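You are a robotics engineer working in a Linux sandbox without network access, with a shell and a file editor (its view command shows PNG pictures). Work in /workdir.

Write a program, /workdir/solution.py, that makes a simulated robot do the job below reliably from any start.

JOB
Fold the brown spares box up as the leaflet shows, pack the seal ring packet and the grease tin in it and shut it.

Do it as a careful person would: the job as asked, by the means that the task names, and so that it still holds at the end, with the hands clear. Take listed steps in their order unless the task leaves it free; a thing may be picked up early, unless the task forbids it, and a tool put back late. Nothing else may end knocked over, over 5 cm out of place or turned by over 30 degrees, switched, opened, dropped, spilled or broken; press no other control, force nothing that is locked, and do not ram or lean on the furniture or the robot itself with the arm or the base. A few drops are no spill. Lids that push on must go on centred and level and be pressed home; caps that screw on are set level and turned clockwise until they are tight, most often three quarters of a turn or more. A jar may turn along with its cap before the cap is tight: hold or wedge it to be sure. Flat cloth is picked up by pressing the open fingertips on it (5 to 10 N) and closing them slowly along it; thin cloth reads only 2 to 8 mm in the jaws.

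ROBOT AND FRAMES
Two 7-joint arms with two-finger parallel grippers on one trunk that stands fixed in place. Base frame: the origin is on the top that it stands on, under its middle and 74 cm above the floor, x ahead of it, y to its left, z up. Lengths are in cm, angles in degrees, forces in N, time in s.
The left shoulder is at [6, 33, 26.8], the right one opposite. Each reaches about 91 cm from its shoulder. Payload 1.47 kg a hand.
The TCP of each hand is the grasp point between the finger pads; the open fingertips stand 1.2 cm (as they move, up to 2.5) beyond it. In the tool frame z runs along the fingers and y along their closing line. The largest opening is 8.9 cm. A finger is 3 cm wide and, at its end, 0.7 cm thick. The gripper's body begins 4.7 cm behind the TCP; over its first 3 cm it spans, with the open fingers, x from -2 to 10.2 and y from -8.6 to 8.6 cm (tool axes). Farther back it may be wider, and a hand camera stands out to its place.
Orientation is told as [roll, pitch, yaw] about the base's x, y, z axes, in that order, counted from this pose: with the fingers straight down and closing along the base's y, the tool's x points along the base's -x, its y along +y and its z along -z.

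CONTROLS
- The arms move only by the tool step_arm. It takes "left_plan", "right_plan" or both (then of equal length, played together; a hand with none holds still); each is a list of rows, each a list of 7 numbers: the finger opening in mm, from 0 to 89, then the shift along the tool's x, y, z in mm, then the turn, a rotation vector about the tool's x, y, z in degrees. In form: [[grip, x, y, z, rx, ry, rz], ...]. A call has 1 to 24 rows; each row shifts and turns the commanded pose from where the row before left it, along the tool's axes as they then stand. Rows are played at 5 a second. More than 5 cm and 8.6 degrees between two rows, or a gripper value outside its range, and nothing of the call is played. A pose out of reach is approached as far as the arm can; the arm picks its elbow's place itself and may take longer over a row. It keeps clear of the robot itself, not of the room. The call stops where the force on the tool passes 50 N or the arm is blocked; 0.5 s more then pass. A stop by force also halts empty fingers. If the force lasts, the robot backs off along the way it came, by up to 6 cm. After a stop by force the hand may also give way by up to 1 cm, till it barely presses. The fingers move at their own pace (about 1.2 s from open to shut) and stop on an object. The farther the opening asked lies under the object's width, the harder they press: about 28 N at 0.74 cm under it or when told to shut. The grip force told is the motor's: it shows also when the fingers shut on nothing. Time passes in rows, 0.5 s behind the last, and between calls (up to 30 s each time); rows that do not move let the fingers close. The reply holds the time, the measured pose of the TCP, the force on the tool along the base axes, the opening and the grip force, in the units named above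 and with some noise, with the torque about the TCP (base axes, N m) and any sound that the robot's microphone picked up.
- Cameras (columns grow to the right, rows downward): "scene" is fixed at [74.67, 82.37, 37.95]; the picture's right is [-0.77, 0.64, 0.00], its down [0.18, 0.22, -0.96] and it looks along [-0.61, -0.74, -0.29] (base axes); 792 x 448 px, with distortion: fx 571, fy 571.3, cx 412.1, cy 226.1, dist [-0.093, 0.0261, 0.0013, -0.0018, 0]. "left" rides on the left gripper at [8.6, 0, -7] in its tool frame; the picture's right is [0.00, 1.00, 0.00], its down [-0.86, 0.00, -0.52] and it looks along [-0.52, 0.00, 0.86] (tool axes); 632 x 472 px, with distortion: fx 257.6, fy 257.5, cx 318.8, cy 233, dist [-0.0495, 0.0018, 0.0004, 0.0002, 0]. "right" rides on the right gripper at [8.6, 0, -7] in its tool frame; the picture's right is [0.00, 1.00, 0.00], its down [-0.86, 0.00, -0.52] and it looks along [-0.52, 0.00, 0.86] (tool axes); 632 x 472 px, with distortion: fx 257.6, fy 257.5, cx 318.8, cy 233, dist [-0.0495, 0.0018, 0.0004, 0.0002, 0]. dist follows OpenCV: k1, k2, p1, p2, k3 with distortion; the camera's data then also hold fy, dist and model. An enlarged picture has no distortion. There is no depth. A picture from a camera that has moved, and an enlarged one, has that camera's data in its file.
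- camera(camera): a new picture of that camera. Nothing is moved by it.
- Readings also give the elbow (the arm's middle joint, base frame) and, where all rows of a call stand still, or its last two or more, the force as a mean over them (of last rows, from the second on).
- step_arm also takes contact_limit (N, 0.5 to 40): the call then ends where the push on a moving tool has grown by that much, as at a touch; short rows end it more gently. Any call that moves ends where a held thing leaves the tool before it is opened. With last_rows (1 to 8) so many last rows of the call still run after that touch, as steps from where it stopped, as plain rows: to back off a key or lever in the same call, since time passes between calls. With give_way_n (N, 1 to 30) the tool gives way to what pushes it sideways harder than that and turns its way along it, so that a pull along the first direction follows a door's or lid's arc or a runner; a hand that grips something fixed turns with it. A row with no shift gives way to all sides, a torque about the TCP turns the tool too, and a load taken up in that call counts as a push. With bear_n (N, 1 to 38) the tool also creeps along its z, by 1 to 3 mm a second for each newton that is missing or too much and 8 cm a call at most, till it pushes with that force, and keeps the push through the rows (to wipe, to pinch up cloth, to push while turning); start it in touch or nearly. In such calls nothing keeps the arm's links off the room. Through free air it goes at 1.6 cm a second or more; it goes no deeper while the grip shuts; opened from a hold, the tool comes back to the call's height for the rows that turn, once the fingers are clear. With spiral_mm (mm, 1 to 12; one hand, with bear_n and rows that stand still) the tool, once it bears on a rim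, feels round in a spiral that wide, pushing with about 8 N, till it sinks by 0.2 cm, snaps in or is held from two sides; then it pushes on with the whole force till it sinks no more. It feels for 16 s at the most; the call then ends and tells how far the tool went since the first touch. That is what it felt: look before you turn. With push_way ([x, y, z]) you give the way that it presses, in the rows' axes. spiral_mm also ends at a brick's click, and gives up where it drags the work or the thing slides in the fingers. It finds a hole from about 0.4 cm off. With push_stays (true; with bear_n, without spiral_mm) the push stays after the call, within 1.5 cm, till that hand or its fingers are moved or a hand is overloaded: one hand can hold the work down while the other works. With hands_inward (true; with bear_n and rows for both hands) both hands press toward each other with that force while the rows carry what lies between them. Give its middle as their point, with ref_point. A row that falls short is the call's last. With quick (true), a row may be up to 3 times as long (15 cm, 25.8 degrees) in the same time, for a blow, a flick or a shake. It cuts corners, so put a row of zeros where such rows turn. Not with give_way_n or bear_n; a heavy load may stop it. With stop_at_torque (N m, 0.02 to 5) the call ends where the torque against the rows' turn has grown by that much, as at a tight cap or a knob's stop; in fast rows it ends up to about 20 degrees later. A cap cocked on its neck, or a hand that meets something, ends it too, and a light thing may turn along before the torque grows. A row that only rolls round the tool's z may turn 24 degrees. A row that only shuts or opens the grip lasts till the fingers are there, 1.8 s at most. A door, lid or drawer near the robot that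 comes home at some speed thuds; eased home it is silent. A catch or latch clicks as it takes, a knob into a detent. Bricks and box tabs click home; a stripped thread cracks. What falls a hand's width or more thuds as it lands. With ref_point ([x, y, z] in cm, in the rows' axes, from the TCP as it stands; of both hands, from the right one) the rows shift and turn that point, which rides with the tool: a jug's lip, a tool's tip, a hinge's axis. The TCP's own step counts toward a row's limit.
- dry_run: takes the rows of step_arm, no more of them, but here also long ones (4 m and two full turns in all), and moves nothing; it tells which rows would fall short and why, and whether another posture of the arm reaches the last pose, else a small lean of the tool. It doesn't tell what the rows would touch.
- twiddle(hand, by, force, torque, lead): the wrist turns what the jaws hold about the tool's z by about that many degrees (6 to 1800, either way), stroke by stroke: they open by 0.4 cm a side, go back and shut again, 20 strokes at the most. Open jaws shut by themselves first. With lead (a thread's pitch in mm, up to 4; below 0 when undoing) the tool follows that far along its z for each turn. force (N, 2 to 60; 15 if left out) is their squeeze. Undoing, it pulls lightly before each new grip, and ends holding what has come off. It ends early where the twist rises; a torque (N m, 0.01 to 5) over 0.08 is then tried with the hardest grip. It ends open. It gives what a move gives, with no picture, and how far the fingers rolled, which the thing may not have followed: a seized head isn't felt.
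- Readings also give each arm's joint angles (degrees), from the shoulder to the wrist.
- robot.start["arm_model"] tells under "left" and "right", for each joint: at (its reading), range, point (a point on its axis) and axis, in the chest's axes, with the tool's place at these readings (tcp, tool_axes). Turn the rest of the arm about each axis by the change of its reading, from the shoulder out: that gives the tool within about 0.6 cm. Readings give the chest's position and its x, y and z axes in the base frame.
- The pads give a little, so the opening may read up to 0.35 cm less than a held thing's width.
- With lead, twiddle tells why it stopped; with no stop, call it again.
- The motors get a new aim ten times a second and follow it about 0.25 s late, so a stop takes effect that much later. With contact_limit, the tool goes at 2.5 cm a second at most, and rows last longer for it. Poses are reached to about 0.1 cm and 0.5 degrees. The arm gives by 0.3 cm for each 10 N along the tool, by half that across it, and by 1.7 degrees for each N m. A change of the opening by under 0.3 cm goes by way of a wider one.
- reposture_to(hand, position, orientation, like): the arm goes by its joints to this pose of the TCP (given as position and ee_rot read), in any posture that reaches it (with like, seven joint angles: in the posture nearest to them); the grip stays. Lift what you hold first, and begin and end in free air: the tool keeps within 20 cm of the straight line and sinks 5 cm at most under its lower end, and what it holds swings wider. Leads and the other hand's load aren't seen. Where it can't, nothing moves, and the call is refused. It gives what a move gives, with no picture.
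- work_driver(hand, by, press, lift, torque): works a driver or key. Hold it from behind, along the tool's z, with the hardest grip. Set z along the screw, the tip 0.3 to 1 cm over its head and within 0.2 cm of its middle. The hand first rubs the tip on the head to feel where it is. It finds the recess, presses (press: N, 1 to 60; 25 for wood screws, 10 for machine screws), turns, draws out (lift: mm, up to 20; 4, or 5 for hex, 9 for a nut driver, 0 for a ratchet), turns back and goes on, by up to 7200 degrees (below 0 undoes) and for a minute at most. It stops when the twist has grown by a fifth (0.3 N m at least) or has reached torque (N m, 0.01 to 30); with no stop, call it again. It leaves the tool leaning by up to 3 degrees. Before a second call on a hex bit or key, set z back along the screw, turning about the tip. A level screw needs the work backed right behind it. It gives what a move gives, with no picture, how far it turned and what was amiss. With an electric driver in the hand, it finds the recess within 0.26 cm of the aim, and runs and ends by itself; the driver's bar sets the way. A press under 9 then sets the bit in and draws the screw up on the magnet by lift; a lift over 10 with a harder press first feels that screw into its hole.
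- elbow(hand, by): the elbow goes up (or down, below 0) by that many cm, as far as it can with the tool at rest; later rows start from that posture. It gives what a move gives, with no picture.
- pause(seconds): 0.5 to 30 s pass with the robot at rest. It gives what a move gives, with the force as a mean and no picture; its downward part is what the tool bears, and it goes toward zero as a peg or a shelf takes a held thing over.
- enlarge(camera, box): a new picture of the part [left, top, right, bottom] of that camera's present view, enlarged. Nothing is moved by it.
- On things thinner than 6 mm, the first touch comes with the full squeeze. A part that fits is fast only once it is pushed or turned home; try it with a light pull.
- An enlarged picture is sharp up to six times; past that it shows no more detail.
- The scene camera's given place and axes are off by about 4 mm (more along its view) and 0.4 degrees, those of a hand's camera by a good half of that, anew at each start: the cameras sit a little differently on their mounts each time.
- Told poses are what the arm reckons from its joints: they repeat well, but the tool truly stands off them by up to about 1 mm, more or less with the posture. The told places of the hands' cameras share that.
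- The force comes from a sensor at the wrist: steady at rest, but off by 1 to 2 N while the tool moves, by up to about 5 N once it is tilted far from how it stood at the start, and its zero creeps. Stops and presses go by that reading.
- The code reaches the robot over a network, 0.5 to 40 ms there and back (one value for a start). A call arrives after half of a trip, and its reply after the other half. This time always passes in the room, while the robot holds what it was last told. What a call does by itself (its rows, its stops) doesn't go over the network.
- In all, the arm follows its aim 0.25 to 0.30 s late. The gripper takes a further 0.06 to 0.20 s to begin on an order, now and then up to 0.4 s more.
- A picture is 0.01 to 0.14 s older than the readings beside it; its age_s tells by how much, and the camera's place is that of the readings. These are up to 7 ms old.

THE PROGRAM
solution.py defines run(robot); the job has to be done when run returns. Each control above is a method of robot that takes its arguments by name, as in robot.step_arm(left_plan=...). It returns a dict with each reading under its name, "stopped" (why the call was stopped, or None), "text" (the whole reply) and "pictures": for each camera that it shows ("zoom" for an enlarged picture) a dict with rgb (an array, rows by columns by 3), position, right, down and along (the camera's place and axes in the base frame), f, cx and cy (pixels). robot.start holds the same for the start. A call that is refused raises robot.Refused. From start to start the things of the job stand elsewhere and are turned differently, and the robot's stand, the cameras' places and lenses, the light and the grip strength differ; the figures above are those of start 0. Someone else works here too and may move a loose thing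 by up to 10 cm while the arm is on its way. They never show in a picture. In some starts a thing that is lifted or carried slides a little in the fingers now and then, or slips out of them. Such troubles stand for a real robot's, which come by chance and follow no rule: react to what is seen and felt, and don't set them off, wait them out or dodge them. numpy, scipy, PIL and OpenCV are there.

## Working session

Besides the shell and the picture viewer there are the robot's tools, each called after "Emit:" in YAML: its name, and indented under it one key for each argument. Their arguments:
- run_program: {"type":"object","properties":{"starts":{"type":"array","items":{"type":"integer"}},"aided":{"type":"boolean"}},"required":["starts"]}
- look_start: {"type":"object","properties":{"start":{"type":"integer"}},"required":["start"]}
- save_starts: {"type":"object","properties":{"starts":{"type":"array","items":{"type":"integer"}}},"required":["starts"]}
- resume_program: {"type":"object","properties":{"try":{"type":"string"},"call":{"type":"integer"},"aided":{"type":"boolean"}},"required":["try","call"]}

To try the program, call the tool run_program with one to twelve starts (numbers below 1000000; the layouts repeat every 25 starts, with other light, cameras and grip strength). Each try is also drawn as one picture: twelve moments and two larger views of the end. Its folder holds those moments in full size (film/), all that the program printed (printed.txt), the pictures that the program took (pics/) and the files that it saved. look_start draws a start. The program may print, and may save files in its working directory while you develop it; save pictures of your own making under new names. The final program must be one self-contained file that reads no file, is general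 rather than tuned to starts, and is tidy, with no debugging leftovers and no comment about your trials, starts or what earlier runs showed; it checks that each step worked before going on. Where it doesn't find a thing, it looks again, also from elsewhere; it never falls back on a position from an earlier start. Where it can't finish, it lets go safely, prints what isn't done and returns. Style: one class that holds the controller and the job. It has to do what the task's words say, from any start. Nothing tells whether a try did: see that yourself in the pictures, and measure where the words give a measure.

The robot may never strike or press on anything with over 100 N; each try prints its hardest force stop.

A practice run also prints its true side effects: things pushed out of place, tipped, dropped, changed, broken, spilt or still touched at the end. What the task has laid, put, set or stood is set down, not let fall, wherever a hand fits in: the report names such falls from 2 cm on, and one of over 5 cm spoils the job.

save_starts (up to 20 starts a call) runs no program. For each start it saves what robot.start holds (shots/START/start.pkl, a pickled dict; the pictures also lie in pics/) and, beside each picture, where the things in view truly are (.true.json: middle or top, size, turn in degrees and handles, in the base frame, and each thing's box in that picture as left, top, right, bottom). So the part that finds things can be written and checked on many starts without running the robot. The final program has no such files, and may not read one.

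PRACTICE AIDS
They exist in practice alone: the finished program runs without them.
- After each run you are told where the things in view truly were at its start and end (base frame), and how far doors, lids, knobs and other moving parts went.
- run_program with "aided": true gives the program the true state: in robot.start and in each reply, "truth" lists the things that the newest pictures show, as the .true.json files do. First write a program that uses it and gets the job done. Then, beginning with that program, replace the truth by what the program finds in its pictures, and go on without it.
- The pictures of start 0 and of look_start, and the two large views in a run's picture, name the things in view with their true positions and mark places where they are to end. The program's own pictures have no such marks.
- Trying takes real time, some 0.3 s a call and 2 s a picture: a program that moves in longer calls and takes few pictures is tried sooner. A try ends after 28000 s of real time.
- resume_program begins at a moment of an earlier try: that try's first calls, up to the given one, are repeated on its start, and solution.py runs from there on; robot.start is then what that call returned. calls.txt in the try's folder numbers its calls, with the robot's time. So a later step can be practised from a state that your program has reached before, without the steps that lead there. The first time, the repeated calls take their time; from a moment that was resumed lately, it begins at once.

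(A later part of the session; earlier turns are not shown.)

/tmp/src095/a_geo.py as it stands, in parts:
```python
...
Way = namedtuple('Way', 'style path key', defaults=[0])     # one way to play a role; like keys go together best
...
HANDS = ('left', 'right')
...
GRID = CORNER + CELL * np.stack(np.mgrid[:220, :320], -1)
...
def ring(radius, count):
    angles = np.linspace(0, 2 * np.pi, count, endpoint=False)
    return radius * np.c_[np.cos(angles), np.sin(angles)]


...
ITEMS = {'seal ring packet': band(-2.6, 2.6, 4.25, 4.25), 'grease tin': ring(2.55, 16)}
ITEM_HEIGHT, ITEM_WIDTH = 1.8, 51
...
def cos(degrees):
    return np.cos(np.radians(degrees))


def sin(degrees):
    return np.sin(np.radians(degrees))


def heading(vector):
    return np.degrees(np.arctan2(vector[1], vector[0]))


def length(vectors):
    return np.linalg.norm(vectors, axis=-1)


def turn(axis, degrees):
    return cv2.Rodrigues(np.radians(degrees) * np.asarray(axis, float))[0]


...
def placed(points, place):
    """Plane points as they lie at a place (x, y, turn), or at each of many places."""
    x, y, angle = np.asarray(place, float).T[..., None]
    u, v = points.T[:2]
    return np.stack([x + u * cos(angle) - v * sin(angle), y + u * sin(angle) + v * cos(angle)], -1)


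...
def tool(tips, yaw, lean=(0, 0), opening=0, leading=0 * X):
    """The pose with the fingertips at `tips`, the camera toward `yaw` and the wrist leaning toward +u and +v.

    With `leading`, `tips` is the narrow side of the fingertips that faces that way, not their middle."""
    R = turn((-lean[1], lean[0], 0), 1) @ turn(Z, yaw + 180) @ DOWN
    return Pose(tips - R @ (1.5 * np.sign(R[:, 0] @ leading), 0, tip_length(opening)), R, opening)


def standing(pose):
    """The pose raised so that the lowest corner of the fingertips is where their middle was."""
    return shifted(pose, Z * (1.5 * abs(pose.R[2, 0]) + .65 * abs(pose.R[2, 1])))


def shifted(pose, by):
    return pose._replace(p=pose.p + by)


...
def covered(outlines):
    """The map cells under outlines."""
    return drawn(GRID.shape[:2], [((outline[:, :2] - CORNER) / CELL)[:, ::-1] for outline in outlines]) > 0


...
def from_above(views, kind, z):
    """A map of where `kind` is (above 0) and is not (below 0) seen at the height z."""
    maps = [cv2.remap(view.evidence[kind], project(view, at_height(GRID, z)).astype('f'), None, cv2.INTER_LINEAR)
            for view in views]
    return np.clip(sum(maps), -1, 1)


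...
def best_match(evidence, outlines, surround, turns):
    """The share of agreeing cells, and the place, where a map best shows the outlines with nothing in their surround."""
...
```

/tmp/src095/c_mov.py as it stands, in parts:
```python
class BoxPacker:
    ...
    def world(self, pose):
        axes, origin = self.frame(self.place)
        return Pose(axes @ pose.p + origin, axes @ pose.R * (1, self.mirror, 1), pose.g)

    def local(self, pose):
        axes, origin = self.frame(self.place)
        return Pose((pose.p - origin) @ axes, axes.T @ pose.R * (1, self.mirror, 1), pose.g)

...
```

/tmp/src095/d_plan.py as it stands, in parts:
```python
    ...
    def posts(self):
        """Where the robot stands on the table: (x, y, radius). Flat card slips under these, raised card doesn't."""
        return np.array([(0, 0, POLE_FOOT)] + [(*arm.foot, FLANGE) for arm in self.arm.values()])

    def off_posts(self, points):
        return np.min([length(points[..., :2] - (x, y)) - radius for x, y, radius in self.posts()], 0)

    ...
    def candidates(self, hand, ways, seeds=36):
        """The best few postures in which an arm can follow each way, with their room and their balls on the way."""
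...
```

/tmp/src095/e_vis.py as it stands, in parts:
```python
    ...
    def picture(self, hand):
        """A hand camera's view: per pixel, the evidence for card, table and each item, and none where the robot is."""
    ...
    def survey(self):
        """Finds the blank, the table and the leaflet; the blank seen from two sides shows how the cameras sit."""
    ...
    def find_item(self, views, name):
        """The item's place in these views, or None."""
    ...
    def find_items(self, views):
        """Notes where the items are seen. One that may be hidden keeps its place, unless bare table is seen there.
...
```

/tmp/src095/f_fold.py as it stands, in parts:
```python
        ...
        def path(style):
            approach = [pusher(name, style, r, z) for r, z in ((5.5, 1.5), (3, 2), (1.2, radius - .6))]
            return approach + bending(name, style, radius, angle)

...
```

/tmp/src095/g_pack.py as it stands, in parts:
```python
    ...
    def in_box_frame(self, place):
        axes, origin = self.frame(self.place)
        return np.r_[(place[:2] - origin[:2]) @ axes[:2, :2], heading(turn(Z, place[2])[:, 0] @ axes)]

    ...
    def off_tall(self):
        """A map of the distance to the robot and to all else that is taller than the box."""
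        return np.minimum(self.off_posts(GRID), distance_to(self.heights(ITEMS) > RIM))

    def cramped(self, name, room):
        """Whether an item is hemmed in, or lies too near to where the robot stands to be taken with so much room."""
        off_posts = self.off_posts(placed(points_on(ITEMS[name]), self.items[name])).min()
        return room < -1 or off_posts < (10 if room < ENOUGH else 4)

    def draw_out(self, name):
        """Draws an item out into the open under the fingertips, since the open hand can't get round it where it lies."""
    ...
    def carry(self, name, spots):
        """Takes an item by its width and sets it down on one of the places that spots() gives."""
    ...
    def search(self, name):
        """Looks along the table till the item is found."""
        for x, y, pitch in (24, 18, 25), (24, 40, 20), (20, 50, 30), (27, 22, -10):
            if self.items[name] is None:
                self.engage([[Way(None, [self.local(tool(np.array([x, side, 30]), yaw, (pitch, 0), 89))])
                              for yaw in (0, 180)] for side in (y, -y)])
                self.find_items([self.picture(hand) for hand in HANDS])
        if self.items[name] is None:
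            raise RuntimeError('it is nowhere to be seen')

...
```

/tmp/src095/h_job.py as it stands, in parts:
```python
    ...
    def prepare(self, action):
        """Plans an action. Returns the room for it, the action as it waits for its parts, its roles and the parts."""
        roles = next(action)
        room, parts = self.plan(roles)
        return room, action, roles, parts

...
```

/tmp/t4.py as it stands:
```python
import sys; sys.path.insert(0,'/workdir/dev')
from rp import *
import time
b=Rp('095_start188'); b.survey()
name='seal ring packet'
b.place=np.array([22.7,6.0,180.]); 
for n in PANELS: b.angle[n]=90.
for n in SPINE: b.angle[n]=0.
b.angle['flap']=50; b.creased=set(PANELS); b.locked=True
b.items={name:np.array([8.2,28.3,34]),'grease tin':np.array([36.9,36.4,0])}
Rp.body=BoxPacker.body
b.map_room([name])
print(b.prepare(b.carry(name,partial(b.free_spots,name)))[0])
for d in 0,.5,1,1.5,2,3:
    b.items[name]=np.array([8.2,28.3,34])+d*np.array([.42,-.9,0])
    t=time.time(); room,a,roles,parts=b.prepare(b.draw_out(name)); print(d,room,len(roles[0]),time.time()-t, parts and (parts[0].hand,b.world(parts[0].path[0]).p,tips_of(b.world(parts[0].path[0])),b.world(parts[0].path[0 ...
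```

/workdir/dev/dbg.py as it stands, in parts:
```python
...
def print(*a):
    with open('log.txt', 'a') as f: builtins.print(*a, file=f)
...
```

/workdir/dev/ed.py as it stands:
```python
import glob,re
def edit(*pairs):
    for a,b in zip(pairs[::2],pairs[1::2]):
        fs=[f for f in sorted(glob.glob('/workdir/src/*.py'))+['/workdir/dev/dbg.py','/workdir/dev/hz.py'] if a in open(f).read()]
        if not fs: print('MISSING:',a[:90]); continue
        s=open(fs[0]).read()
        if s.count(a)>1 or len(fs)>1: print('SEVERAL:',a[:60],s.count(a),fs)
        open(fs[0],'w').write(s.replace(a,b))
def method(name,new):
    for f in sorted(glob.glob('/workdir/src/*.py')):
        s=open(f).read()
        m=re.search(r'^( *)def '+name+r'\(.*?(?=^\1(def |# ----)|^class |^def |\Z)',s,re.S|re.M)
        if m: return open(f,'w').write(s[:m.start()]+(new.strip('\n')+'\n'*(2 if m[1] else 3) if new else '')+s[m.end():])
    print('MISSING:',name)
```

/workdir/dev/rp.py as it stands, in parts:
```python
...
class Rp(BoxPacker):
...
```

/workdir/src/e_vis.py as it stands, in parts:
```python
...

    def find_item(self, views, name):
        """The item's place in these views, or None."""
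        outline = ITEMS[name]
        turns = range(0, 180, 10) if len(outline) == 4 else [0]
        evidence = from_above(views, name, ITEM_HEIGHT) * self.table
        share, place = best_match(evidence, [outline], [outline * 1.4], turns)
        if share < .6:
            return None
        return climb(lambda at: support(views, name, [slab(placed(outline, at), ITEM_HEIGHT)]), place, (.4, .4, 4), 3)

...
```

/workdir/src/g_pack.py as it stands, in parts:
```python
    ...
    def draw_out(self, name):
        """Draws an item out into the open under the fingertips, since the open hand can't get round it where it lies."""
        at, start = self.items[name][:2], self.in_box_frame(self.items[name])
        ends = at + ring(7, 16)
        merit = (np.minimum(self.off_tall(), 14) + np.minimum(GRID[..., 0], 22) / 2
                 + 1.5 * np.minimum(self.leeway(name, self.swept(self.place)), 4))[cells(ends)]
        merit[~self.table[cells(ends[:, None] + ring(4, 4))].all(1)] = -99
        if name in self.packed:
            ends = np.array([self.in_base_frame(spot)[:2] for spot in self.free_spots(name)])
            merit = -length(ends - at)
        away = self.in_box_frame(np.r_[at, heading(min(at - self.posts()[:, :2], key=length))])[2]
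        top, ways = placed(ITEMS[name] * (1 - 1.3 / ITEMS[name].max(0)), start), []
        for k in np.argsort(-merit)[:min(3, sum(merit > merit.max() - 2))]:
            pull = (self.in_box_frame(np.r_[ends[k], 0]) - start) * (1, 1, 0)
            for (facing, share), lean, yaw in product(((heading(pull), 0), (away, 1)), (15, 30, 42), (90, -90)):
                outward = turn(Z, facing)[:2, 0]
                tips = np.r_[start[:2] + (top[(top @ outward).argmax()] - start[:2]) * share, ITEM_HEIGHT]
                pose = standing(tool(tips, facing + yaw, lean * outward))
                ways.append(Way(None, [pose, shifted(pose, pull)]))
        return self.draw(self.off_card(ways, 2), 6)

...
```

```bash
cd /workdir && cat >> /tmp/t4.py <<'E'
print()
for d in 0,1,2:
  b.items[name]=np.array([8.2,28.3,34])+d*np.array([.42,-.9,0])
  for inset in 1.3,.9,.6:
    top=placed(ITEMS[name]*(1-inset/ITEMS[name].max(0)),b.items[name]); foot=b.arm['left'].foot
    for corner in sorted(top,key=lambda c:-length(c-foot))[:2]:
        out=[]
        for lean in 30,42,55:
            ways=[]
            for yaw in (90,-90,0):
              for off in (0,25,50):
                f=heading(corner-foot)+off; o=turn(Z,f)[:2,0]
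                pose=standing(tool(np.r_[corner,1.8],f+yaw,lean*o))
                ways.append(Way((yaw,off),[b.local(pose),b.local(shifted(pose,np.r_[o*3,0]))]))
            for h in HANDS:
                c=b.candidates(h,ways); m=max(c,key=lambda p:p.room,default=None)
                out.append('%s%d:%s'%(h[0],lean,'-' if m is None else '%.1f%s'%(m.room,m.style)))
        print(d,inset,corner,'%.1f'%length(corner-foot),*out)
E
python3 /tmp/t4.py | tail -18; grep -n "def off_card" -A10 src/*.py; grep -rn -i "berth" notes* dev/*.md 2>/dev/null | head
```

```text
0 1.3 [ 6.5 25.6] 7.4 l30:- r30:- l42:-0.9(0, 0) r42:-0.9(0, 0) l55:-0.6(0, 0) r55:-0.6(0, 0)
0 1.3 [11.4 28.9] 6.8 l30:- r30:- l42:- r42:- l55:- r55:-
0 0.9 [ 6.4 25. ] 8.0 l30:-1.0(90, 0) r30:-0.7(0, 0) l42:-0.4(0, 0) r42:-0.4(0, 0) l55:-0.1(90, 25) r55:-0.1(-90, 25)
0 0.9 [11.9 28.8] 7.3 l30:- r30:- l42:- r42:- l55:-0.7(-90, 0) r55:-0.7(-90, 0)
0 0.6 [ 6.3 24.6] 8.4 l30:-0.7(0, 50) r30:-0.3(0, 0) l42:0.0(0, 0) r42:0.0(0, 0) l55:0.3(-90, 25) r55:0.3(-90, 25)
0 0.6 [12.3 28.7] 7.7 l30:- r30:- l42:-0.6(-90, 0) r42:-0.6(-90, 0) l55:-0.4(-90, 0) r55:-0.4(-90, 0)
1 1.3 [ 6.9 24.7] 8.4 l30:-0.3(0, 0) r30:-0.3(0, 0) l42:0.0(0, 0) r42:0.0(0, 0) l55:0.3(90, 25) r55:0.3(-90, 25)
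1 1.3 [11.8 28. ] 7.7 l30:- r30:- l42:-0.6(-90, 0) r42:-0.6(-90, 0) l55:-0.3(-90, 0) r55:-0.3(-90, 0)
1 0.9 [ 6.8 24.1] 8.9 l30:-0.1(90, 0) r30:0.2(0, 0) l42:0.6(0, 0) r42:0.6(0, 0) l55:0.8(-90, 25) r55:0.8(90, 25)
1 0.9 [12.3 27.9] 8.2 l30:-0.6(0, 0) r30:-0.6(0, 0) l42:-0.2(90, 0) r42:-0.2(-90, 0) l55:0.2(-90, 0) r55:0.2(-90, 0)
1 0.6 [ 6.7 23.7] 9.3 l30:0.3(90, 25) r30:0.6(0, 0) l42:1.0(0, 0) r42:0.9(-90, 0) l55:1.2(90, 25) r55:1.2(-90, 25)
1 0.6 [12.8 27.8] 8.5 l30:-0.4(0, 0) r30:-0.2(0, 0) l42:0.2(-90, 0) r42:0.2(-90, 0) l55:0.6(-90, 0) r55:0.6(-90, 0)
2 1.3 [ 7.3 23.8] 9.3 l30:0.3(0, 50) r30:0.6(0, 0) l42:1.0(0, 0) r42:0.9(-90, 0) l55:1.2(90, 25) r55:1.2(-90, 25)
2 1.3 [12.2 27.1] 8.6 l30:-0.2(0, 25) r30:-0.1(0, 0) l42:0.3(-90, 0) r42:0.3(-90, 0) l55:0.6(-90, 0) r55:0.6(-90, 0)
2 0.9 [ 7.2 23.2] 9.9 l30:0.5(90, 50) r30:1.1(0, 0) l42:1.5(0, 0) r42:1.5(90, 0) l55:1.7(90, 25) r55:1.7(90, 25)
2 0.9 [12.8 27. ] 9.1 l30:0.2(0, 25) r30:0.3(0, 0) l42:0.7(90, 0) r42:0.7(-90, 0) l55:1.1(-90, 0) r55:1.1(-90, 0)
2 0.6 [ 7.1 22.8] 10.3 l30:1.2(-90, 25) r30:1.5(0, 0) l42:1.9(-90, 0) r42:1.9(-90, 0) l55:2.1(90, 25) r55:2.1(-90, 25)
2 0.6 [13.2 26.9] 9.4 l30:0.4(-90, 25) r30:0.7(0, 0) l42:1.1(90, 0) r42:1.1(-90, 0) l55:1.5(-90, 0) r55:1.5(-90, 0)
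src/f_fold.py:14:    def off_card(self, ways, count, creases=()):
src/f_fold.py-15-        """The ways in whose first `count` poses the hand keeps off the raised card."""
src/f_fold.py-16-        card = self.raised_points(creases)
src/f_fold.py-17-        return [way for way in ways
src/f_fold.py-18-                if all(gap(hand_balls(pose.g) @ pose.R.T + pose.p, RADII[HAND], card, 0) > .4 for pose in way.path[:count])]
src/f_fold.py-19-
src/f_fold.py-20-    def over_table(self, pose):
src/f_fold.py-21-        return self.table[cells(tips_of(self.world(pose))[:2] + ring(2, 4))].all()
src/f_fold.py-22-
src/f_fold.py-23-    def pinches(self, names, places, leans):
src/f_fold.py-24-        """Pairs of poses with the open fingers astride a raised panel: as it leans now, and as it stands upright."""
```

```bash
cd /workdir && python3 - <<'E'
exec(open('dev/ed.py').read())
edit('''        away = self.in_box_frame(np.r_[at, heading(min(at - self.posts()[:, :2], key=length))])[2]
        top, ways = placed(ITEMS[name] * (1 - 1.3 / ITEMS[name].max(0)), start), []
''','''        post, ways = self.in_box_frame(min(self.posts(), key=lambda post: length(post[:2] - at)))[:2], []
        corner = max(placed(ITEMS[name] * (1 - 1.3 / ITEMS[name].max(0)), start), key=lambda point: length(point - post))
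''','''            for (facing, share), lean, yaw in product(((heading(pull), 0), (away, 1)), (15, 30, 42), (90, -90)):
                outward = turn(Z, facing)[:2, 0]
                tips = np.r_[start[:2] + (top[(top @ outward).argmax()] - start[:2]) * share, ITEM_HEIGHT]
                pose = standing(tool(tips, facing + yaw, lean * outward))
''','''            holds = (start[:2], heading(pull)), (corner, heading(corner - post))
            for (tips, facing), lean, yaw in product(holds, (15, 30, 42, 55), (90, -90)):
                pose = standing(tool(np.r_[tips, ITEM_HEIGHT], facing + yaw, lean * turn(Z, facing)[:2, 0]))
''')
E
bash dev/mk final; sed -i '/^print()/,$d' /tmp/t4.py; cat >> /tmp/t4.py <<'E'
    print('   pulls',{tuple(np.round(b.world(w.path[1]).p-b.world(w.path[0]).p,1)[:2].tolist()) for w in roles[0]})
E
python3 /tmp/t4.py
```

```text
-9
0 -0.5065030508384254 29 0.47778820991516113 ('left', array([ 6.6, 23.6,  3.7]), array([ 6.5, 25.6,  2.3]), array([-0.1,  0.8, -0.6]))
   pulls {(4.9, -4.9), (2.7, -6.5), (6.5, -2.7)}
0.5 -0.047599233573022204 27 0.5651552677154541 ('left', array([ 6.9, 23.1,  3.7]), array([ 6.7, 25.1,  2.3]), array([-0.1,  0.8, -0.6]))
   pulls {(4.9, -4.9), (2.7, -6.5), (6.5, -2.7)}
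1 -9 15 0.40662717819213867 None
   pulls {(4.9, -4.9), (6.5, -2.7)}
1.5 -9 15 0.32999134063720703 None
   pulls {(4.9, -4.9), (6.5, -2.7)}
2 -9 13 0.2963905334472656 None
   pulls {(4.9, -4.9), (6.5, -2.7)}
3 1.293369494325523 19 0.3848414421081543 ('right', array([ 7.9, 21.7,  4.2]), array([ 7.7, 22.9,  2.1]), array([-0.1,  0.5, -0.9]))
   pulls {(7.0, 0.0), (6.5, -2.7)}
```

```bash
cd /workdir && cat > /tmp/t5.py <<'E'
import sys; sys.path.insert(0,'/workdir/dev')
from rp import *
b=Rp('095_start188'); b.survey()
for cs in [(644,648,654,658),(666,670,674,679),(687,691,697,701),(709,713,717,721)]:
  views=sum((b.views(c) for c in cs),[])
  for name,outline in ITEMS.items():
    out=[]
    for x,y,r in b.posts():
        ev=from_above(views,name,ITEM_HEIGHT)*b.table*(length(GRID-(x,y))<r+7)
        share,place=best_match(ev,[outline],[outline*1.4],range(0,180,10))
        out.append('%.2f %s %.2f |'%(share,place,ev[covered([placed(outline,place)])].mean()))
    print(name[:4],*out)
E
python3 /tmp/t5.py
```

```text
seal 0.27 [  2.   1. 120.] -0.07 | 0.42 [ 8.5 28.  30. ] 0.22 | 0.23 [  9.5 -34.   60. ] -0.06 |
grea 0.19 [ 3.  0. 50.] -0.01 | 0.17 [ 1.5 33.5 40. ] -0.05 | 0.18 [  1.5 -34.   40. ] -0.04 |
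seal 0.19 [  1.  -1. 170.] -0.38 | 0.41 [ 8.5 28.  30. ] 0.21 | 0.23 [  2.  -32.5  50. ] -0.03 |
grea 0.23 [ 3.  0. 50.] -0.26 | 0.21 [-0.5 33.5 40. ] -0.15 | 0.17 [  5.5 -29.   40. ] -0.03 |
seal 0.28 [ 1.5 -1.  60. ] -0.04 | 0.45 [ 9.  27.5 30. ] 0.24 | 0.23 [ 10. -34.  60.] -0.12 |
grea 0.18 [ 0.  3. 40.] -0.06 | 0.17 [ 7.  28.5 50. ] -0.08 | 0.18 [  1.5 -34.   40. ] -0.04 |
seal 0.30 [ 1. -2. 40.] -0.12 | 0.43 [ 8.5 28.  30. ] 0.24 | 0.23 [  2.  -32.5  50. ] -0.04 |
grea 0.23 [ 2.5 -1.  50. ] -0.02 | 0.20 [ 0.5 32.5 40. ] -0.08 | 0.18 [  1.5 -33.   40. ] -0.06 |
```

```bash
cd /workdir && python3 - <<'E'
exec(open('dev/ed.py').read())
edit('''        """Looks along the table till the item is found."""
''','''        """Looks along the table till the item is found. In the end, a part that shows at the robot's feet will do."""
        views = []
''','''                self.find_items([self.picture(hand) for hand in HANDS])
        if self.items[name] is None:
''','''                views += [self.picture(hand) for hand in HANDS]
                self.find_items(views[-2:])
        if self.items[name] is None:
            self.items[name] = self.find_item(views, name, self.off_posts(GRID) < 7, .35)
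        if self.items[name] is None:
''','''    def find_item(self, views, name):''','''    def find_item(self, views, name, within=True, least=.6):''',
'''from_above(views, name, ITEM_HEIGHT) * self.table
''','''from_above(views, name, ITEM_HEIGHT) * self.table * within
''','''[outline * 1.4], turns)
        if share < .6:''','''[outline * 1.4], turns)
        if share < least:''')
E
sed -n 36,62p src/g_pack.py
```

```text
    def draw_out(self, name):
        """Draws an item out into the open under the fingertips, since the open hand can't get round it where it lies."""
        at, start = self.items[name][:2], self.in_box_frame(self.items[name])
        ends = at + ring(7, 16)
        merit = (np.minimum(self.off_tall(), 14) + np.minimum(GRID[..., 0], 22) / 2
                 + 1.5 * np.minimum(self.leeway(name, self.swept(self.place)), 4))[cells(ends)]
        merit[~self.table[cells(ends[:, None] + ring(4, 4))].all(1)] = -99
        if name in self.packed:
            ends = np.array([self.in_base_frame(spot)[:2] for spot in self.free_spots(name)])
            merit = -length(ends - at)
        post, ways = self.in_box_frame(min(self.posts(), key=lambda post: length(post[:2] - at)))[:2], []
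        corner = max(placed(ITEMS[name] * (1 - 1.3 / ITEMS[name].max(0)), start), key=lambda point: length(point - post))
        for k in np.argsort(-merit)[:min(3, sum(merit > merit.max() - 2))]:
            pull = (self.in_box_frame(np.r_[ends[k], 0]) - start) * (1, 1, 0)
            holds = (start[:2], heading(pull)), (corner, heading(corner - post))
            for (tips, facing), lean, yaw in product(holds, (15, 30, 42, 55), (90, -90)):
                pose = standing(tool(np.r_[tips, ITEM_HEIGHT], facing + yaw, lean * turn(Z, facing)[:2, 0]))
                ways.append(Way(None, [pose, shifted(pose, pull)]))
        return self.draw(self.off_card(ways, 2), 6)

    def draw(self, ways, newtons):
        """Presses the fingertips on something and draws it along."""
        part, _ = yield [ways, self.idle()]
        self.press(part.hand, part.path[0], newtons)
        self.move({part.hand: [shifted(self.here(part.hand), part.path[1].p - part.path[0].p)]}, contact_limit=12)
```

```bash
cd /workdir && python3 - <<'E'
exec(open('dev/ed.py').read())
edit('''        ends = at + ring(7, 16)
        merit = (np.minimum(self.off_tall(), 14) + np.minimum(GRID[..., 0], 22) / 2
''','''        beneath = self.off_posts(at) < 2  # from under one of the robot's feet it first comes straight out
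        ends = at + ring(4.5 if beneath else 7, 16)
        merit = (np.minimum(self.off_tall(), 14) + np.minimum(GRID[..., 0], 22) / 2 + 2 * beneath * self.off_posts(GRID)
''','''(15, 30, 42, 55), (90, -90)):''','''(15, 30, 42, 55)[:3 + beneath], (90, -90)):''')
E
bash dev/mk final; cat >> /tmp/t4.py <<'E'
for a in range(-120,121,30):
    b.items[name]=np.r_[b.arm['left'].foot+6*np.array([cos(a),sin(a)]),34]
    room,_,roles,parts=b.prepare(b.draw_out(name)); print(a,round(room,1),parts and (b.world(parts[0].path[1]).p-b.world(parts[0].path[0]).p))
for at in (10,24.1),(11.4,25.1),(15,22):
    b.items[name]=np.r_[at,34]; r=b.prepare(b.carry(name,partial(b.free_spots,name)))[0]
    room,_,roles,parts=b.prepare(b.draw_out(name)); print(at,r,b.cramped(name,r),round(room,1),parts and (b.world(parts[0].path[1]).p-b.world(parts[0].path[0]).p))
E
python3 /tmp/t4.py
```

```text
-9
0 -0.5065030508384254 36 0.5982687473297119 ('left', array([ 6.6, 23.6,  3.7]), array([ 6.5, 25.6,  2.3]), array([-0.1,  0.8, -0.6]))
   pulls {(3.2, -3.2), (4.2, -1.7), (1.7, -4.2)}
0.5 -0.0475992536241332 24 0.5107500553131104 ('left', array([ 6.9, 23.1,  3.7]), array([ 6.7, 25.1,  2.3]), array([-0.1,  0.8, -0.6]))
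   pulls {(3.2, -3.2), (1.7, -4.2)}
1 0.41546058425517707 35 0.5761392116546631 ('left', array([ 7.1, 22.7,  3.7]), array([ 6.9, 24.7,  2.3]), array([-0.1,  0.8, -0.6]))
   pulls {(3.2, -3.2), (4.2, -1.7), (1.7, -4.2)}
1.5 0.7196495954574837 30 0.5242698192596436 ('left', array([ 7.4, 22.3,  3.7]), array([ 7.1, 24.2,  2.3]), array([-0.1,  0.8, -0.6]))
   pulls {(3.2, -3.2), (4.2, -1.7), (1.7, -4.2)}
2 1.0039336082740995 18 0.4046037197113037 ('left', array([ 7.5, 22.2,  4. ]), array([ 7.3, 23.8,  2.2]), array([-0.1,  0.7, -0.7]))
   pulls {(3.2, -3.2), (1.7, -4.2)}
3 1.9526538020015867 31 0.5895102024078369 ('left', array([ 8. , 21.3,  4. ]), array([ 7.7, 22.9,  2.2]), array([-0.1,  0.7, -0.7]))
   pulls {(3.2, -3.2), (0.0, -4.5), (1.7, -4.2)}
-120 0.9 [-3.2 -3.2  0. ]
-90 -0.1 [-0.  -4.5  0. ]
-60 -0.3 [ 1.7 -4.2  0. ]
-30 0.8 [ 4.2 -1.7  0. ]
0 1.2 [4.5 0.  0. ]
30 0.1 [4.2 1.7 0. ]
60 -9 None
90 -9 None
120 -9 None
(10, 24.1) -9 True 0.6 [7. 0. 0.]
(11.4, 25.1) -9 True 2.9 [7. 0. 0.]
(15, 22) -0.7578448894634349 True 3.0 [6.5 2.7 0. ]
```

```bash
cd /workdir && awk 'length>125' solution.py
```

```text
(no output)
```

Emit:
run_program:
  starts: [188,200,201,202,204,206,207,208,210,211,212,216]

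```text
start 188: the program ran to its end; ended at 1547 s after 872 calls; force stops 0; side effects: none; picture: runs/096_start188/film.png
truly, at the start (base frame, cm): brown spares box middle [16.5, -7.0, 0.2], turned 173.0 degrees; seal ring packet middle [2.6, 21.1, 0.9], turned 29.0 degrees; brown spares box inside top [16.5, -7.1, 0.3], turned 173.0 degrees; marker pen middle [45.0, 34.0, 0.9], turned -70.0 degrees; brown spares box left front ear middle [29.8, 3.7, 0.2], turned to -0.0 degrees (shut 90.0, open 0.0); parts bin middle [49.0, 71.0, 6.3], turned -90.0 degrees; leaflet middle [43.6, -19.4, 13.3], turned -95.0 degrees; brown spares box left side middle [28.3, -8.5, 0.2], turned to 0.0 degrees (shut 90.0, open 0.0); brown spares box inner wall middle [18.9, 11.1, 0.2], turned to -0.0 degrees (shut 90.0, open 0.0); brown spares box wall top middle [18.5, 8.2, 0.2], turned to -0.0 degrees (shut 90.0, open 0.0); brown spares box front wall middle [18.1, 5.3, 0.2], turned to -0.0 degrees (shut 90.0, open 0.0); brown spares box left back ear middle [26.7, -20.6, 0.2], turned to 0.0 degrees (shut 90.0, open 0.0)
truly, at the end (base frame, cm): brown spares box middle [24.6, 5.9, 0.2], turned 174.0 degrees; seal ring packet middle [26.9, 8.7, 1.2], turned 84.0 degrees; brown spares box inside top [24.6, 5.8, 0.3], turned 174.0 degrees; grease tin middle [11.7, 30.6, 0.9], turned 1.0 degrees; leaflet middle [43.6, -19.4, 13.3], turned -95.0 degrees; brown spares box wall top middle [25.7, 15.2, 5.5], turned to 80.7 degrees (shut 90.0, open 0.0); brown spares box right front ear middle [19.5, 15.9, 2.8], turned to 89.6 degrees (shut 90.0, open 0.0); brown spares box left lid wing middle [30.6, -19.3, 2.5], turned to 89.7 degrees (shut 90.0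, open 0.0); brown spares box right side middle [15.5, 6.9, 2.8], turned to 89.9 degrees (shut 90.0, open 0.0); brown spares box inner wall middle [25.6, 14.8, 3.0], turned to 98.4 degrees (shut 90.0, open 0.0); brown spares box front wall middle [25.7, 15.6, 2.8], turned to 89.5 degrees (shut 90.0, open 0.0); brown spares box left back ear middle [29.8, -3.8, 2.8], turned to 93.3 degrees (shut 90.0, open 0.0); brown spares box left front ear middle [31.8, 14.5, 2.8], turned to 89.6 degrees (shut 90.0, open 0.0); brown spares box lid middle [22.0, -18.0, 0.4], turned to -1.8 degrees (shut 90.0, open 0.0); brown spares box lid flap middle [20.9, -27.7, 2.5], turned to 73.9 degrees (shut 90.0, open 0.0); brown spares box right back ear middle [17.4, -2.4, 2.8], turned to 93.8 degrees (shut 90.0, open 0.0)
truly, parts that move: brown spares box left front ear turns from 90 (shut) to 0 (open) degrees: -0 at the start, -23.4 to 153.3 on the way, 89.6 at the end; brown spares box left side turns from 90 (shut) to 0 (open) degrees: 0 at the start, 0 to 144.7 on the way, 90.3 at the end; brown spares box inner wall turns from 90 (shut) to 0 (open) degrees: -0 at the start, -0 to 108.4 on the way, 98.4 at the end; brown spares box wall top turns from 90 (shut) to 0 (open) degrees: -0 at the start, -0 to 97.2 on the way, 80.7 at the end; brown spares box front wall turns from 90 (shut) to 0 (open) degrees: -0 at the start, -0.1 to 90.6 on the way, 89.5 at the end; brown spares box left back ear turns from 90 (shut) to 0 (open) degrees: 0 at the start, -23.4 to 165.5 on the way, 93.3 at the end; brown spares box back wall turns from 90 (shut) to 0 (open) degrees: -0 at the start, -2.2 to 90.8 on the way, 2 at the end; brown spares box left lid wing turns from 90 (shut) to 0 (open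) degrees: 0 at the start, 0 to 162.3 on the way, 89.7 at the end
Trying to fold the near front ear: the card jams.
Trying to pack the grease tin: an arm fell short.
Trying to pack the grease tin: an arm fell short.
Trying to pack the grease tin: the arms find no way there.
Trying to pack the grease tin: the arms find no way there.
Trying to pack the grease tin: an arm fell short.
Trying to pack the grease tin: the arms find no way there.
Stopped: could not pack the grease tin. Not done: pack the grease tin; shut the lid

start 200: the program ran to its end; ended at 1157 s after 678 calls; force stops 0; side effects: none; picture: runs/096_start200/film.png
truly, at the start (base frame, cm): brown spares box middle [18.3, 13.9, 0.2], turned 12.0 degrees; seal ring packet middle [23.2, -24.3, 0.9], turned -33.0 degrees; brown spares box inside top [18.3, 14.1, 0.3], turned 12.0 degrees; grease tin middle [13.3, -19.0, 0.9], turned -20.0 degrees; brown spares box right side middle [29.9, 16.4, 0.2], turned to 0.0 degrees (shut 90.0, open 0.0); brown spares box right front ear middle [32.4, 4.4, 0.2], turned to -0.0 degrees (shut 90.0, open 0.0); brown spares box right back ear middle [27.3, 28.4, 0.2], turned to 0.0 degrees (shut 90.0, open 0.0); brown spares box inner wall middle [22.2, -3.9, 0.2], turned to -0.0 degrees (shut 90.0, open 0.0); brown spares box front wall middle [20.9, 1.8, 0.2], turned to -0.0 degrees (shut 90.0, open 0.0); brown spares box wall top middle [21.5, -1.1, 0.2], turned to -0.0 degrees (shut 90.0, open 0.0); brown spares box back wall middle [15.7, 25.9, 0.2], turned to -0.0 degrees (shut 90.0, open 0.0); brown spares box right lid wing middle [23.7, 40.1, 0.2], turned to 0.0 degrees (shut 90.0, open 0.0); brown spares box left side middle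 [6.8, 11.4, 0.2], turned to 0.0 degrees (shut 90.0, open 0.0)
truly, at the end (base frame, cm): brown spares box inside top [25.3, -6.1, 0.3], turned -13.0 degrees; brown spares box wall top middle [23.3, -15.4, 5.5], turned to 81.0 degrees (shut 90.0, open 0.0); brown spares box lid middle [25.5, -5.6, 5.1], turned to 94.0 degrees (shut 90.0, open 0.0); brown spares box right front ear middle [29.3, -16.7, 2.8], turned to 89.6 degrees (shut 90.0, open 0.0); brown spares box inner wall middle [23.3, -15.0, 2.9], turned to 98.1 degrees (shut 90.0, open 0.0); brown spares box front wall middle [23.2, -15.7, 2.8], turned to 89.5 degrees (shut 90.0, open 0.0); brown spares box lid flap middle [23.4, -14.6, 2.6], turned to 85.8 degrees (shut 90.0, open 0.0); brown spares box right lid wing middle [33.9, -7.8, 3.0], turned to 89.9 degrees (shut 90.0, open 0.0); brown spares box right side middle [34.3, -8.3, 2.8], turned to 89.7 degrees (shut 90.0, open 0.0); brown spares box back wall middle [27.4, 3.3, 2.8], turned to 88.0 degrees (shut 90.0, open 0.0); brown spares box left lid wing middle [17.0, -4.0, 3.0], turned to 93.7 degrees (shut 90.0, open 0.0); brown spares box left side middle [16.4, -4.3, 2.8], turned to 89.7 degrees (shut 90.0, open 0.0)
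truly, parts that move: brown spares box right side turns from 90 (shut) to 0 (open) degrees: 0 at the start, 0 to 143.9 on the way, 89.7 at the end; brown spares box right front ear turns from 90 (shut) to 0 (open) degrees: -0 at the start, -21.2 to 151.9 on the way, 89.6 at the end; brown spares box right back ear turns from 90 (shut) to 0 (open) degrees: 0 at the start, -21.2 to 162.4 on the way, 91.4 at the end; brown spares box inner wall turns from 90 (shut) to 0 (open) degrees: -0 at the start, -0 to 108.8 on the way, 98.1 at the end; brown spares box front wall turns from 90 (shut) to 0 (open) degrees: -0 at the start, -0 to 90.5 on the way, 89.5 at the end; brown spares box wall top turns from 90 (shut) to 0 (open) degrees: -0 at the start, -0.2 to 96.9 on the way, 81 at the end; brown spares box back wall turns from 90 (shut) to 0 (open) degrees: -0 at the start, -2.4 to 90.6 on the way, 88 at the end; brown spares box right lid wing turns from 90 (shut) to 0 (open) degrees: 0 at the start, 0 to 160.3 on the way, 89.9 at the end
Trying to fold the near front ear: the card jams.
The box is folded, packed and shut.

start 201: the program ran to its end; ended at 1283 s after 737 calls; force stops 0; side effects: none; picture: runs/096_start201/film.png
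truly, at the start (base frame, cm): brown spares box middle [18.6, 12.5, 0.2], turned -19.0 degrees; seal ring packet middle [23.1, -23.0, 0.9], turned -156.0 degrees; brown spares box inside top [18.6, 12.6, 0.3], turned -19.0 degrees; grease tin middle [8.8, -22.2, 0.9], turned -108.0 degrees; brown spares box right side middle [29.7, 8.5, 0.2], turned to 0.0 degrees (shut 90.0, open 0.0); brown spares box right front ear middle [25.6, -3.0, 0.2], turned to -0.0 degrees (shut 90.0, open 0.0); brown spares box right back ear middle [33.8, 20.1, 0.2], turned to 0.0 degrees (shut 90.0, open 0.0); brown spares box front wall middle [14.5, 0.8, 0.2], turned to -0.0 degrees (shut 90.0, open 0.0); brown spares box back wall middle [22.7, 24.1, 0.2], turned to -0.0 degrees (shut 90.0, open 0.0); brown spares box wall top middle [13.5, -2.0, 0.2], turned to -0.0 degrees (shut 90.0, open 0.0); brown spares box right lid wing middle [36.9, 32.0, 0.2], turned to 0.0 degrees (shut 90.0, open 0.0); brown spares box inner wall middle [12.5, -4.8, 0.2], turned to -0.0 degrees (shut 90.0, open 0.0)
truly, at the end (base frame, cm): brown spares box inside top [25.5, -6.0, 0.3], turned -13.0 degrees; brown spares box wall top middle [23.4, -15.3, 5.5], turned to 81.3 degrees (shut 90.0, open 0.0); brown spares box lid middle [25.6, -5.5, 5.2], turned to 93.3 degrees (shut 90.0, open 0.0); brown spares box left side middle [16.5, -4.1, 2.8], turned to 89.7 degrees (shut 90.0, open 0.0); brown spares box inner wall middle [23.5, -14.9, 2.9], turned to 97.8 degrees (shut 90.0, open 0.0); brown spares box lid flap middle [23.6, -14.5, 2.8], turned to 86.6 degrees (shut 90.0, open 0.0); brown spares box front wall middle [23.3, -15.6, 2.8], turned to 89.5 degrees (shut 90.0, open 0.0); brown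 spares box back wall middle [27.6, 3.4, 2.8], turned to 88.2 degrees (shut 90.0, open 0.0); brown spares box right lid wing middle [34.0, -7.7, 3.1], turned to 90.0 degrees (shut 90.0, open 0.0); brown spares box right side middle [34.4, -8.2, 2.8], turned to 89.7 degrees (shut 90.0, open 0.0); leaflet middle [-16.8, 12.6, 13.3], turned 88.0 degrees
truly, parts that move: brown spares box right side turns from 90 (shut) to 0 (open) degrees: 0 at the start, 0 to 146.8 on the way, 89.7 at the end; brown spares box right front ear turns from 90 (shut) to 0 (open) degrees: -0 at the start, -27.9 to 149.2 on the way, 89.6 at the end; brown spares box right back ear turns from 90 (shut) to 0 (open) degrees: 0 at the start, -27.9 to 165.5 on the way, 93.8 at the end; brown spares box front wall turns from 90 (shut) to 0 (open) degrees: -0 at the start, -0 to 90.5 on the way, 89.5 at the end; brown spares box back wall turns from 90 (shut) to 0 (open) degrees: -0 at the start, -2 to 90.6 on the way, 88.2 at the end; brown spares box wall top turns from 90 (shut) to 0 (open) degrees: -0 at the start, -0.1 to 97.1 on the way, 81.3 at the end; brown spares box right lid wing turns from 90 (shut) to 0 (open) degrees: 0 at the start, 0 to 161.9 on the way, 90 at the end; brown spares box inner wall turns from 90 (shut) to 0 (open) degrees: -0 at the start, -0 to 108.8 on the way, 97.8 at the end
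The box is folded, packed and shut.

start 202: the program ran to its end; ended at 1138 s after 658 calls; force stops 0; side effects: none; picture: runs/096_start202/film.png
truly, at the start (base frame, cm): brown spares box middle [18.3, 0.0, 0.2], turned -6.0 degrees; seal ring packet middle [27.5, -30.2, 0.9], turned -175.0 degrees; brown spares box inside top [18.4, 0.2, 0.3], turned -6.0 degrees; grease tin middle [17.6, -32.4, 0.9], turned 154.0 degrees; brown spares box right side middle [30.1, -1.3, 0.2], turned to 0.0 degrees (shut 90.0, open 0.0); brown spares box right back ear middle [31.4, 10.9, 0.2], turned to 0.0 degrees (shut 90.0, open 0.0); brown spares box right front ear middle [28.7, -13.5, 0.2], turned to -0.0 degrees (shut 90.0, open 0.0); brown spares box right lid wing middle [31.8, 23.1, 0.2], turned to 0.0 degrees (shut 90.0, open 0.0); brown spares box back wall middle [19.7, 12.3, 0.2], turned to -0.0 degrees (shut 90.0, open 0.0); brown spares box front wall middle [17.0, -12.2, 0.2], turned to -0.0 degrees (shut 90.0, open 0.0)
truly, at the end (base frame, cm): brown spares box middle [25.2, -6.3, 0.2], turned 0.0 degrees; brown spares box inside top [25.2, -6.1, 0.3], turned 0.0 degrees; brown spares box wall top middle [25.3, -15.6, 5.5], turned to 79.6 degrees (shut 90.0, open 0.0); brown spares box lid middle [25.2, -5.7, 5.1], turned to 93.1 degrees (shut 90.0, open 0.0); brown spares box right front ear middle [31.5, -15.6, 2.8], turned to 89.6 degrees (shut 90.0, open 0.0); brown spares box inner wall middle [25.3, -15.2, 3.0], turned to 99.5 degrees (shut 90.0, open 0.0); brown spares box front wall middle [25.3, -15.9, 2.8], turned to 89.6 degrees (shut 90.0, open 0.0); brown spares box lid flap middle [25.3, -14.8, 2.6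], turned to 87.0 degrees (shut 90.0, open 0.0); brown spares box right lid wing middle [33.9, -5.9, 3.0], turned to 89.9 degrees (shut 90.0, open 0.0); brown spares box right side middle [34.4, -6.2, 2.8], turned to 89.6 degrees (shut 90.0, open 0.0); brown spares box left lid wing middle [16.7, -6.0, 3.0], turned to 94.8 degrees (shut 90.0, open 0.0); brown spares box left side middle [16.0, -6.3, 2.8], turned to 89.5 degrees (shut 90.0, open 0.0); brown spares box back wall middle [25.1, 3.4, 2.8], turned to 88.9 degrees (shut 90.0, open 0.0)
truly, parts that move: brown spares box right side turns from 90 (shut) to 0 (open) degrees: 0 at the start, 0 to 142.7 on the way, 89.6 at the end; brown spares box right back ear turns from 90 (shut) to 0 (open) degrees: 0 at the start, -17.8 to 163.9 on the way, 92.2 at the end; brown spares box right front ear turns from 90 (shut) to 0 (open) degrees: -0 at the start, -17.9 to 151 on the way, 89.6 at the end; brown spares box right lid wing turns from 90 (shut) to 0 (open) degrees: 0 at the start, 0 to 160.3 on the way, 89.9 at the end; brown spares box back wall turns from 90 (shut) to 0 (open) degrees: -0 at the start, -0.9 to 90.5 on the way, 88.9 at the end; brown spares box front wall turns from 90 (shut) to 0 (open) degrees: -0 at the start, -0 to 90.5 on the way, 89.6 at the end; brown spares box lid turns from 90 (shut) to 0 (open) degrees: 0 at the start, -2.9 to 93.1 on the way, 93.1 at the end; brown spares box lid flap turns from 90 (shut) to 0 (open) degrees: 0 at the start, 0 to 131.3 on the way, 87 at the end
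Trying to roll the front wall over: an arm fell short.
The box is folded, packed and shut.

start 204: the program ran to its end; ended at 1219 s after 690 calls; force stops 0; side effects: none; picture: runs/096_start204/film.png
truly, at the start (base frame, cm): brown spares box middle [19.2, 9.2, 0.2], turned -2.0 degrees; seal ring packet middle [29.8, -21.8, 0.9], turned -98.0 degrees; brown spares box inside top [19.2, 9.4, 0.3], turned -2.0 degrees; grease tin middle [4.2, -14.0, 0.9], turned 108.0 degrees; brown spares box right side middle [31.0, 8.8, 0.2], turned to 0.0 degrees (shut 90.0, open 0.0); brown spares box right back ear middle [31.3, 21.1, 0.2], turned to 0.0 degrees (shut 90.0, open 0.0); brown spares box right front ear middle [30.6, -3.4, 0.2], turned to -0.0 degrees (shut 90.0, open 0.0); brown spares box right lid wing middle [30.7, 33.3, 0.2], turned to 0.0 degrees (shut 90.0, open 0.0); brown spares box back wall middle [19.5, 21.5, 0.2], turned to -0.0 degrees (shut 90.0, open 0.0); brown spares box inner wall middle [18.6, -9.1, 0.2], turned to -0.0 degrees (shut 90.0, open 0.0); brown spares box wall top middle [18.7, -6.1, 0.2], turned to -0.0 degrees (shut 90.0, open 0.0); brown spares box front wall middle [18.8, -3.1, 0.2], turned to -0.0 degrees (shut 90.0, open 0.0); brown spares box lid middle [19.9, 33.3, 0.2], turned to 0.0 degrees (shut 90.0, open 0.0); brown spares box left side middle [7.3, 9.5, 0.2], turned to 0.0 degrees (shut 90.0, open 0.0); brown spares box left back ear middle [7.7, 21.8, 0.2], turned to 0.0 degrees (shut 90.0, open 0.0)
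truly, at the end (base frame, cm): brown spares box inside top [23.1, -6.1, 0.3], turned -13.0 degrees; brown spares box wall top middle [20.9, -15.4, 5.5], turned to 80.9 degrees (shut 90.0, open 0.0); brown spares box lid middle [23.2, -5.6, 5.1], turned to 94.2 degrees (shut 90.0, open 0.0); brown spares box inner wall middle [21.0, -15.0, 3.0], turned to 98.2 degrees (shut 90.0, open 0.0); brown spares box front wall middle [20.9, -15.7, 2.8], turned to 89.5 degrees (shut 90.0, open 0.0); brown spares box lid flap middle [21.1, -14.6, 2.6], turned to 85.7 degrees (shut 90.0, open 0.0); brown spares box right lid wing middle [31.7, -7.9, 3.0], turned to 89.7 degrees (shut 90.0, open 0.0); brown spares box right side middle [32.0, -8.4, 2.8], turned to 89.7 degrees (shut 90.0, open 0.0); brown spares box left lid wing middle [14.9, -3.9, 3.0], turned to 94.2 degrees (shut 90.0, open 0.0); brown spares box left side middle [14.2, -4.2, 2.8], turned to 89.8 degrees (shut 90.0, open 0.0); brown spares box back wall middle [25.3, 3.2, 2.8], turned to 87.9 degrees (shut 90.0, open 0.0)
truly, parts that move: brown spares box right side turns from 90 (shut) to 0 (open) degrees: 0 at the start, 0 to 146.7 on the way, 89.7 at the end; brown spares box right back ear turns from 90 (shut) to 0 (open) degrees: 0 at the start, -27.9 to 163.5 on the way, 91 at the end; brown spares box right front ear turns from 90 (shut) to 0 (open) degrees: -0 at the start, -27.9 to 149.6 on the way, 89.6 at the end; brown spares box right lid wing turns from 90 (shut) to 0 (open) degrees: 0 at the start, 0 to 162.7 on the way, 89.7 at the end; brown spares box back wall turns from 90 (shut) to 0 (open) degrees: -0 at the start, -2.2 to 90.6 on the way, 87.9 at the end; brown spares box inner wall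 turns from 90 (shut) to 0 (open) degrees: -0 at the start, -0 to 109.2 on the way, 98.2 at the end; brown spares box wall top turns from 90 (shut) to 0 (open) degrees: -0 at the start, -0 to 97 on the way, 80.9 at the end; brown spares box front wall turns from 90 (shut) to 0 (open) degrees: -0 at the start, -0 to 90.5 on the way, 89.5 at the end
The box is folded, packed and shut.

start 206: the program ran to its end; ended at 1189 s after 664 calls; force stops 0; side effects: none; picture: runs/096_start206/film.png
truly, at the start (base frame, cm): brown spares box middle [23.1, 5.9, 0.2], turned 38.0 degrees; seal ring packet middle [24.7, -33.9, 0.9], turned -33.0 degrees; brown spares box inside top [23.0, 6.1, 0.3], turned 38.0 degrees; grease tin middle [16.7, -20.0, 0.9], turned -178.0 degrees; brown spares box right front ear middle [39.9, 3.5, 0.2], turned to -0.0 degrees (shut 90.0, open 0.0); brown spares box right side middle [32.5, 13.2, 0.2], turned to 0.0 degrees (shut 90.0, open 0.0); brown spares box front wall middle [30.6, -3.8, 0.2], turned to -0.0 degrees (shut 90.0, open 0.0); brown spares box wall top middle [32.5, -6.2, 0.2], turned to -0.0 degrees (shut 90.0, open 0.0); brown spares box inner wall middle [34.3, -8.5, 0.2], turned to -0.0 degrees (shut 90.0, open 0.0); brown spares box right back ear middle [25.0, 22.9, 0.2], turned to 0.0 degrees (shut 90.0, open 0.0); brown spares box left front ear middle [21.3, -11.0, 0.2], turned to -0.0 degrees (shut 90.0, open 0.0); brown spares box back wall middle [15.6, 15.7, 0.2], turned to -0.0 degrees (shut 90.0, open 0.0); brown spares box left side middle [13.8, -1.3, 0.2], turned to 0.0 degrees (shut 90.0, open 0.0)
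truly, at the end (base frame, cm): brown spares box inside top [24.2, -6.1, 0.3], turned -13.0 degrees; brown spares box wall top middle [22.0, -15.4, 5.5], turned to 82.3 degrees (shut 90.0, open 0.0); brown spares box lid middle [24.3, -5.7, 5.1], turned to 93.7 degrees (shut 90.0, open 0.0); brown spares box inner wall middle [22.1, -15.0, 2.9], turned to 96.8 degrees (shut 90.0, open 0.0); brown spares box front wall middle [21.9, -15.7, 2.8], turned to 89.5 degrees (shut 90.0, open 0.0); brown spares box lid flap middle [22.2, -14.6, 2.6], turned to 86.2 degrees (shut 90.0, open 0.0); brown spares box right lid wing middle [32.7, -8.0, 3.0], turned to 90.3 degrees (shut 90.0, open 0.0); brown spares box right side middle [33.1, -8.4, 2.8], turned to 89.7 degrees (shut 90.0, open 0.0); brown spares box left lid wing middle [15.9, -4.0, 3.0], turned to 94.3 degrees (shut 90.0, open 0.0); brown spares box left side middle [15.2, -4.2, 2.8], turned to 89.7 degrees (shut 90.0, open 0.0); brown spares box back wall middle [26.4, 3.2, 2.8], turned to 88.3 degrees (shut 90.0, open 0.0)
truly, parts that move: brown spares box right front ear turns from 90 (shut) to 0 (open) degrees: -0 at the start, -27.9 to 149.3 on the way, 89.6 at the end; brown spares box right side turns from 90 (shut) to 0 (open) degrees: 0 at the start, 0 to 146.8 on the way, 89.7 at the end; brown spares box front wall turns from 90 (shut) to 0 (open) degrees: -0 at the start, -0 to 90.5 on the way, 89.5 at the end; brown spares box wall top turns from 90 (shut) to 0 (open) degrees: -0 at the start, -0 to 97.1 on the way, 82.3 at the end; brown spares box inner wall turns from 90 (shut) to 0 (open) degrees: -0 at the start, -0 to 102.1 on the way, 96.8 at the end; brown spares box right back ear turns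 from 90 (shut) to 0 (open) degrees: 0 at the start, -27.9 to 164.5 on the way, 94 at the end; brown spares box left front ear turns from 90 (shut) to 0 (open) degrees: -0 at the start, -27.9 to 152.2 on the way, 89.6 at the end; brown spares box back wall turns from 90 (shut) to 0 (open) degrees: -0 at the start, -2.3 to 90.6 on the way, 88.3 at the end
Trying to pack the seal ring packet: stopped in row 2 (right hand): the held thing left the tool; the commanded pose is now the measured one.
The box is folded, packed and shut.

start 207: the program ran to its end; ended at 1632 s after 895 calls; force stops 1, the hardest at 50 N; side effects: none; picture: runs/096_start207/film.png
truly, at the start (base frame, cm): brown spares box middle [13.4, 16.4, 0.2], turned 2.0 degrees; seal ring packet middle [13.9, -13.6, 0.9], turned 168.0 degrees; grease tin middle [14.7, -22.1, 0.9], turned -174.0 degrees; brown spares box right side middle [25.2, 16.7, 0.2], turned to 0.0 degrees (shut 90.0, open 0.0); brown spares box right front ear middle [25.6, 4.5, 0.2], turned to -0.0 degrees (shut 90.0, open 0.0); brown spares box right back ear middle [24.8, 29.0, 0.2], turned to 0.0 degrees (shut 90.0, open 0.0); brown spares box front wall middle [13.8, 4.0, 0.2], turned to -0.0 degrees (shut 90.0, open 0.0); brown spares box wall top middle [13.9, 1.0, 0.2], turned to -0.0 degrees (shut 90.0, open 0.0); brown spares box back wall middle [13.0, 28.7, 0.2], turned to -0.0 degrees (shut 90.0, open 0.0); brown spares box inner wall middle [14.0, -1.9, 0.2], turned to -0.0 degrees (shut 90.0, open 0.0); brown spares box right lid wing middle [23.4, 41.2, 0.2], turned to 0.0 degrees (shut 90.0, open 0.0)
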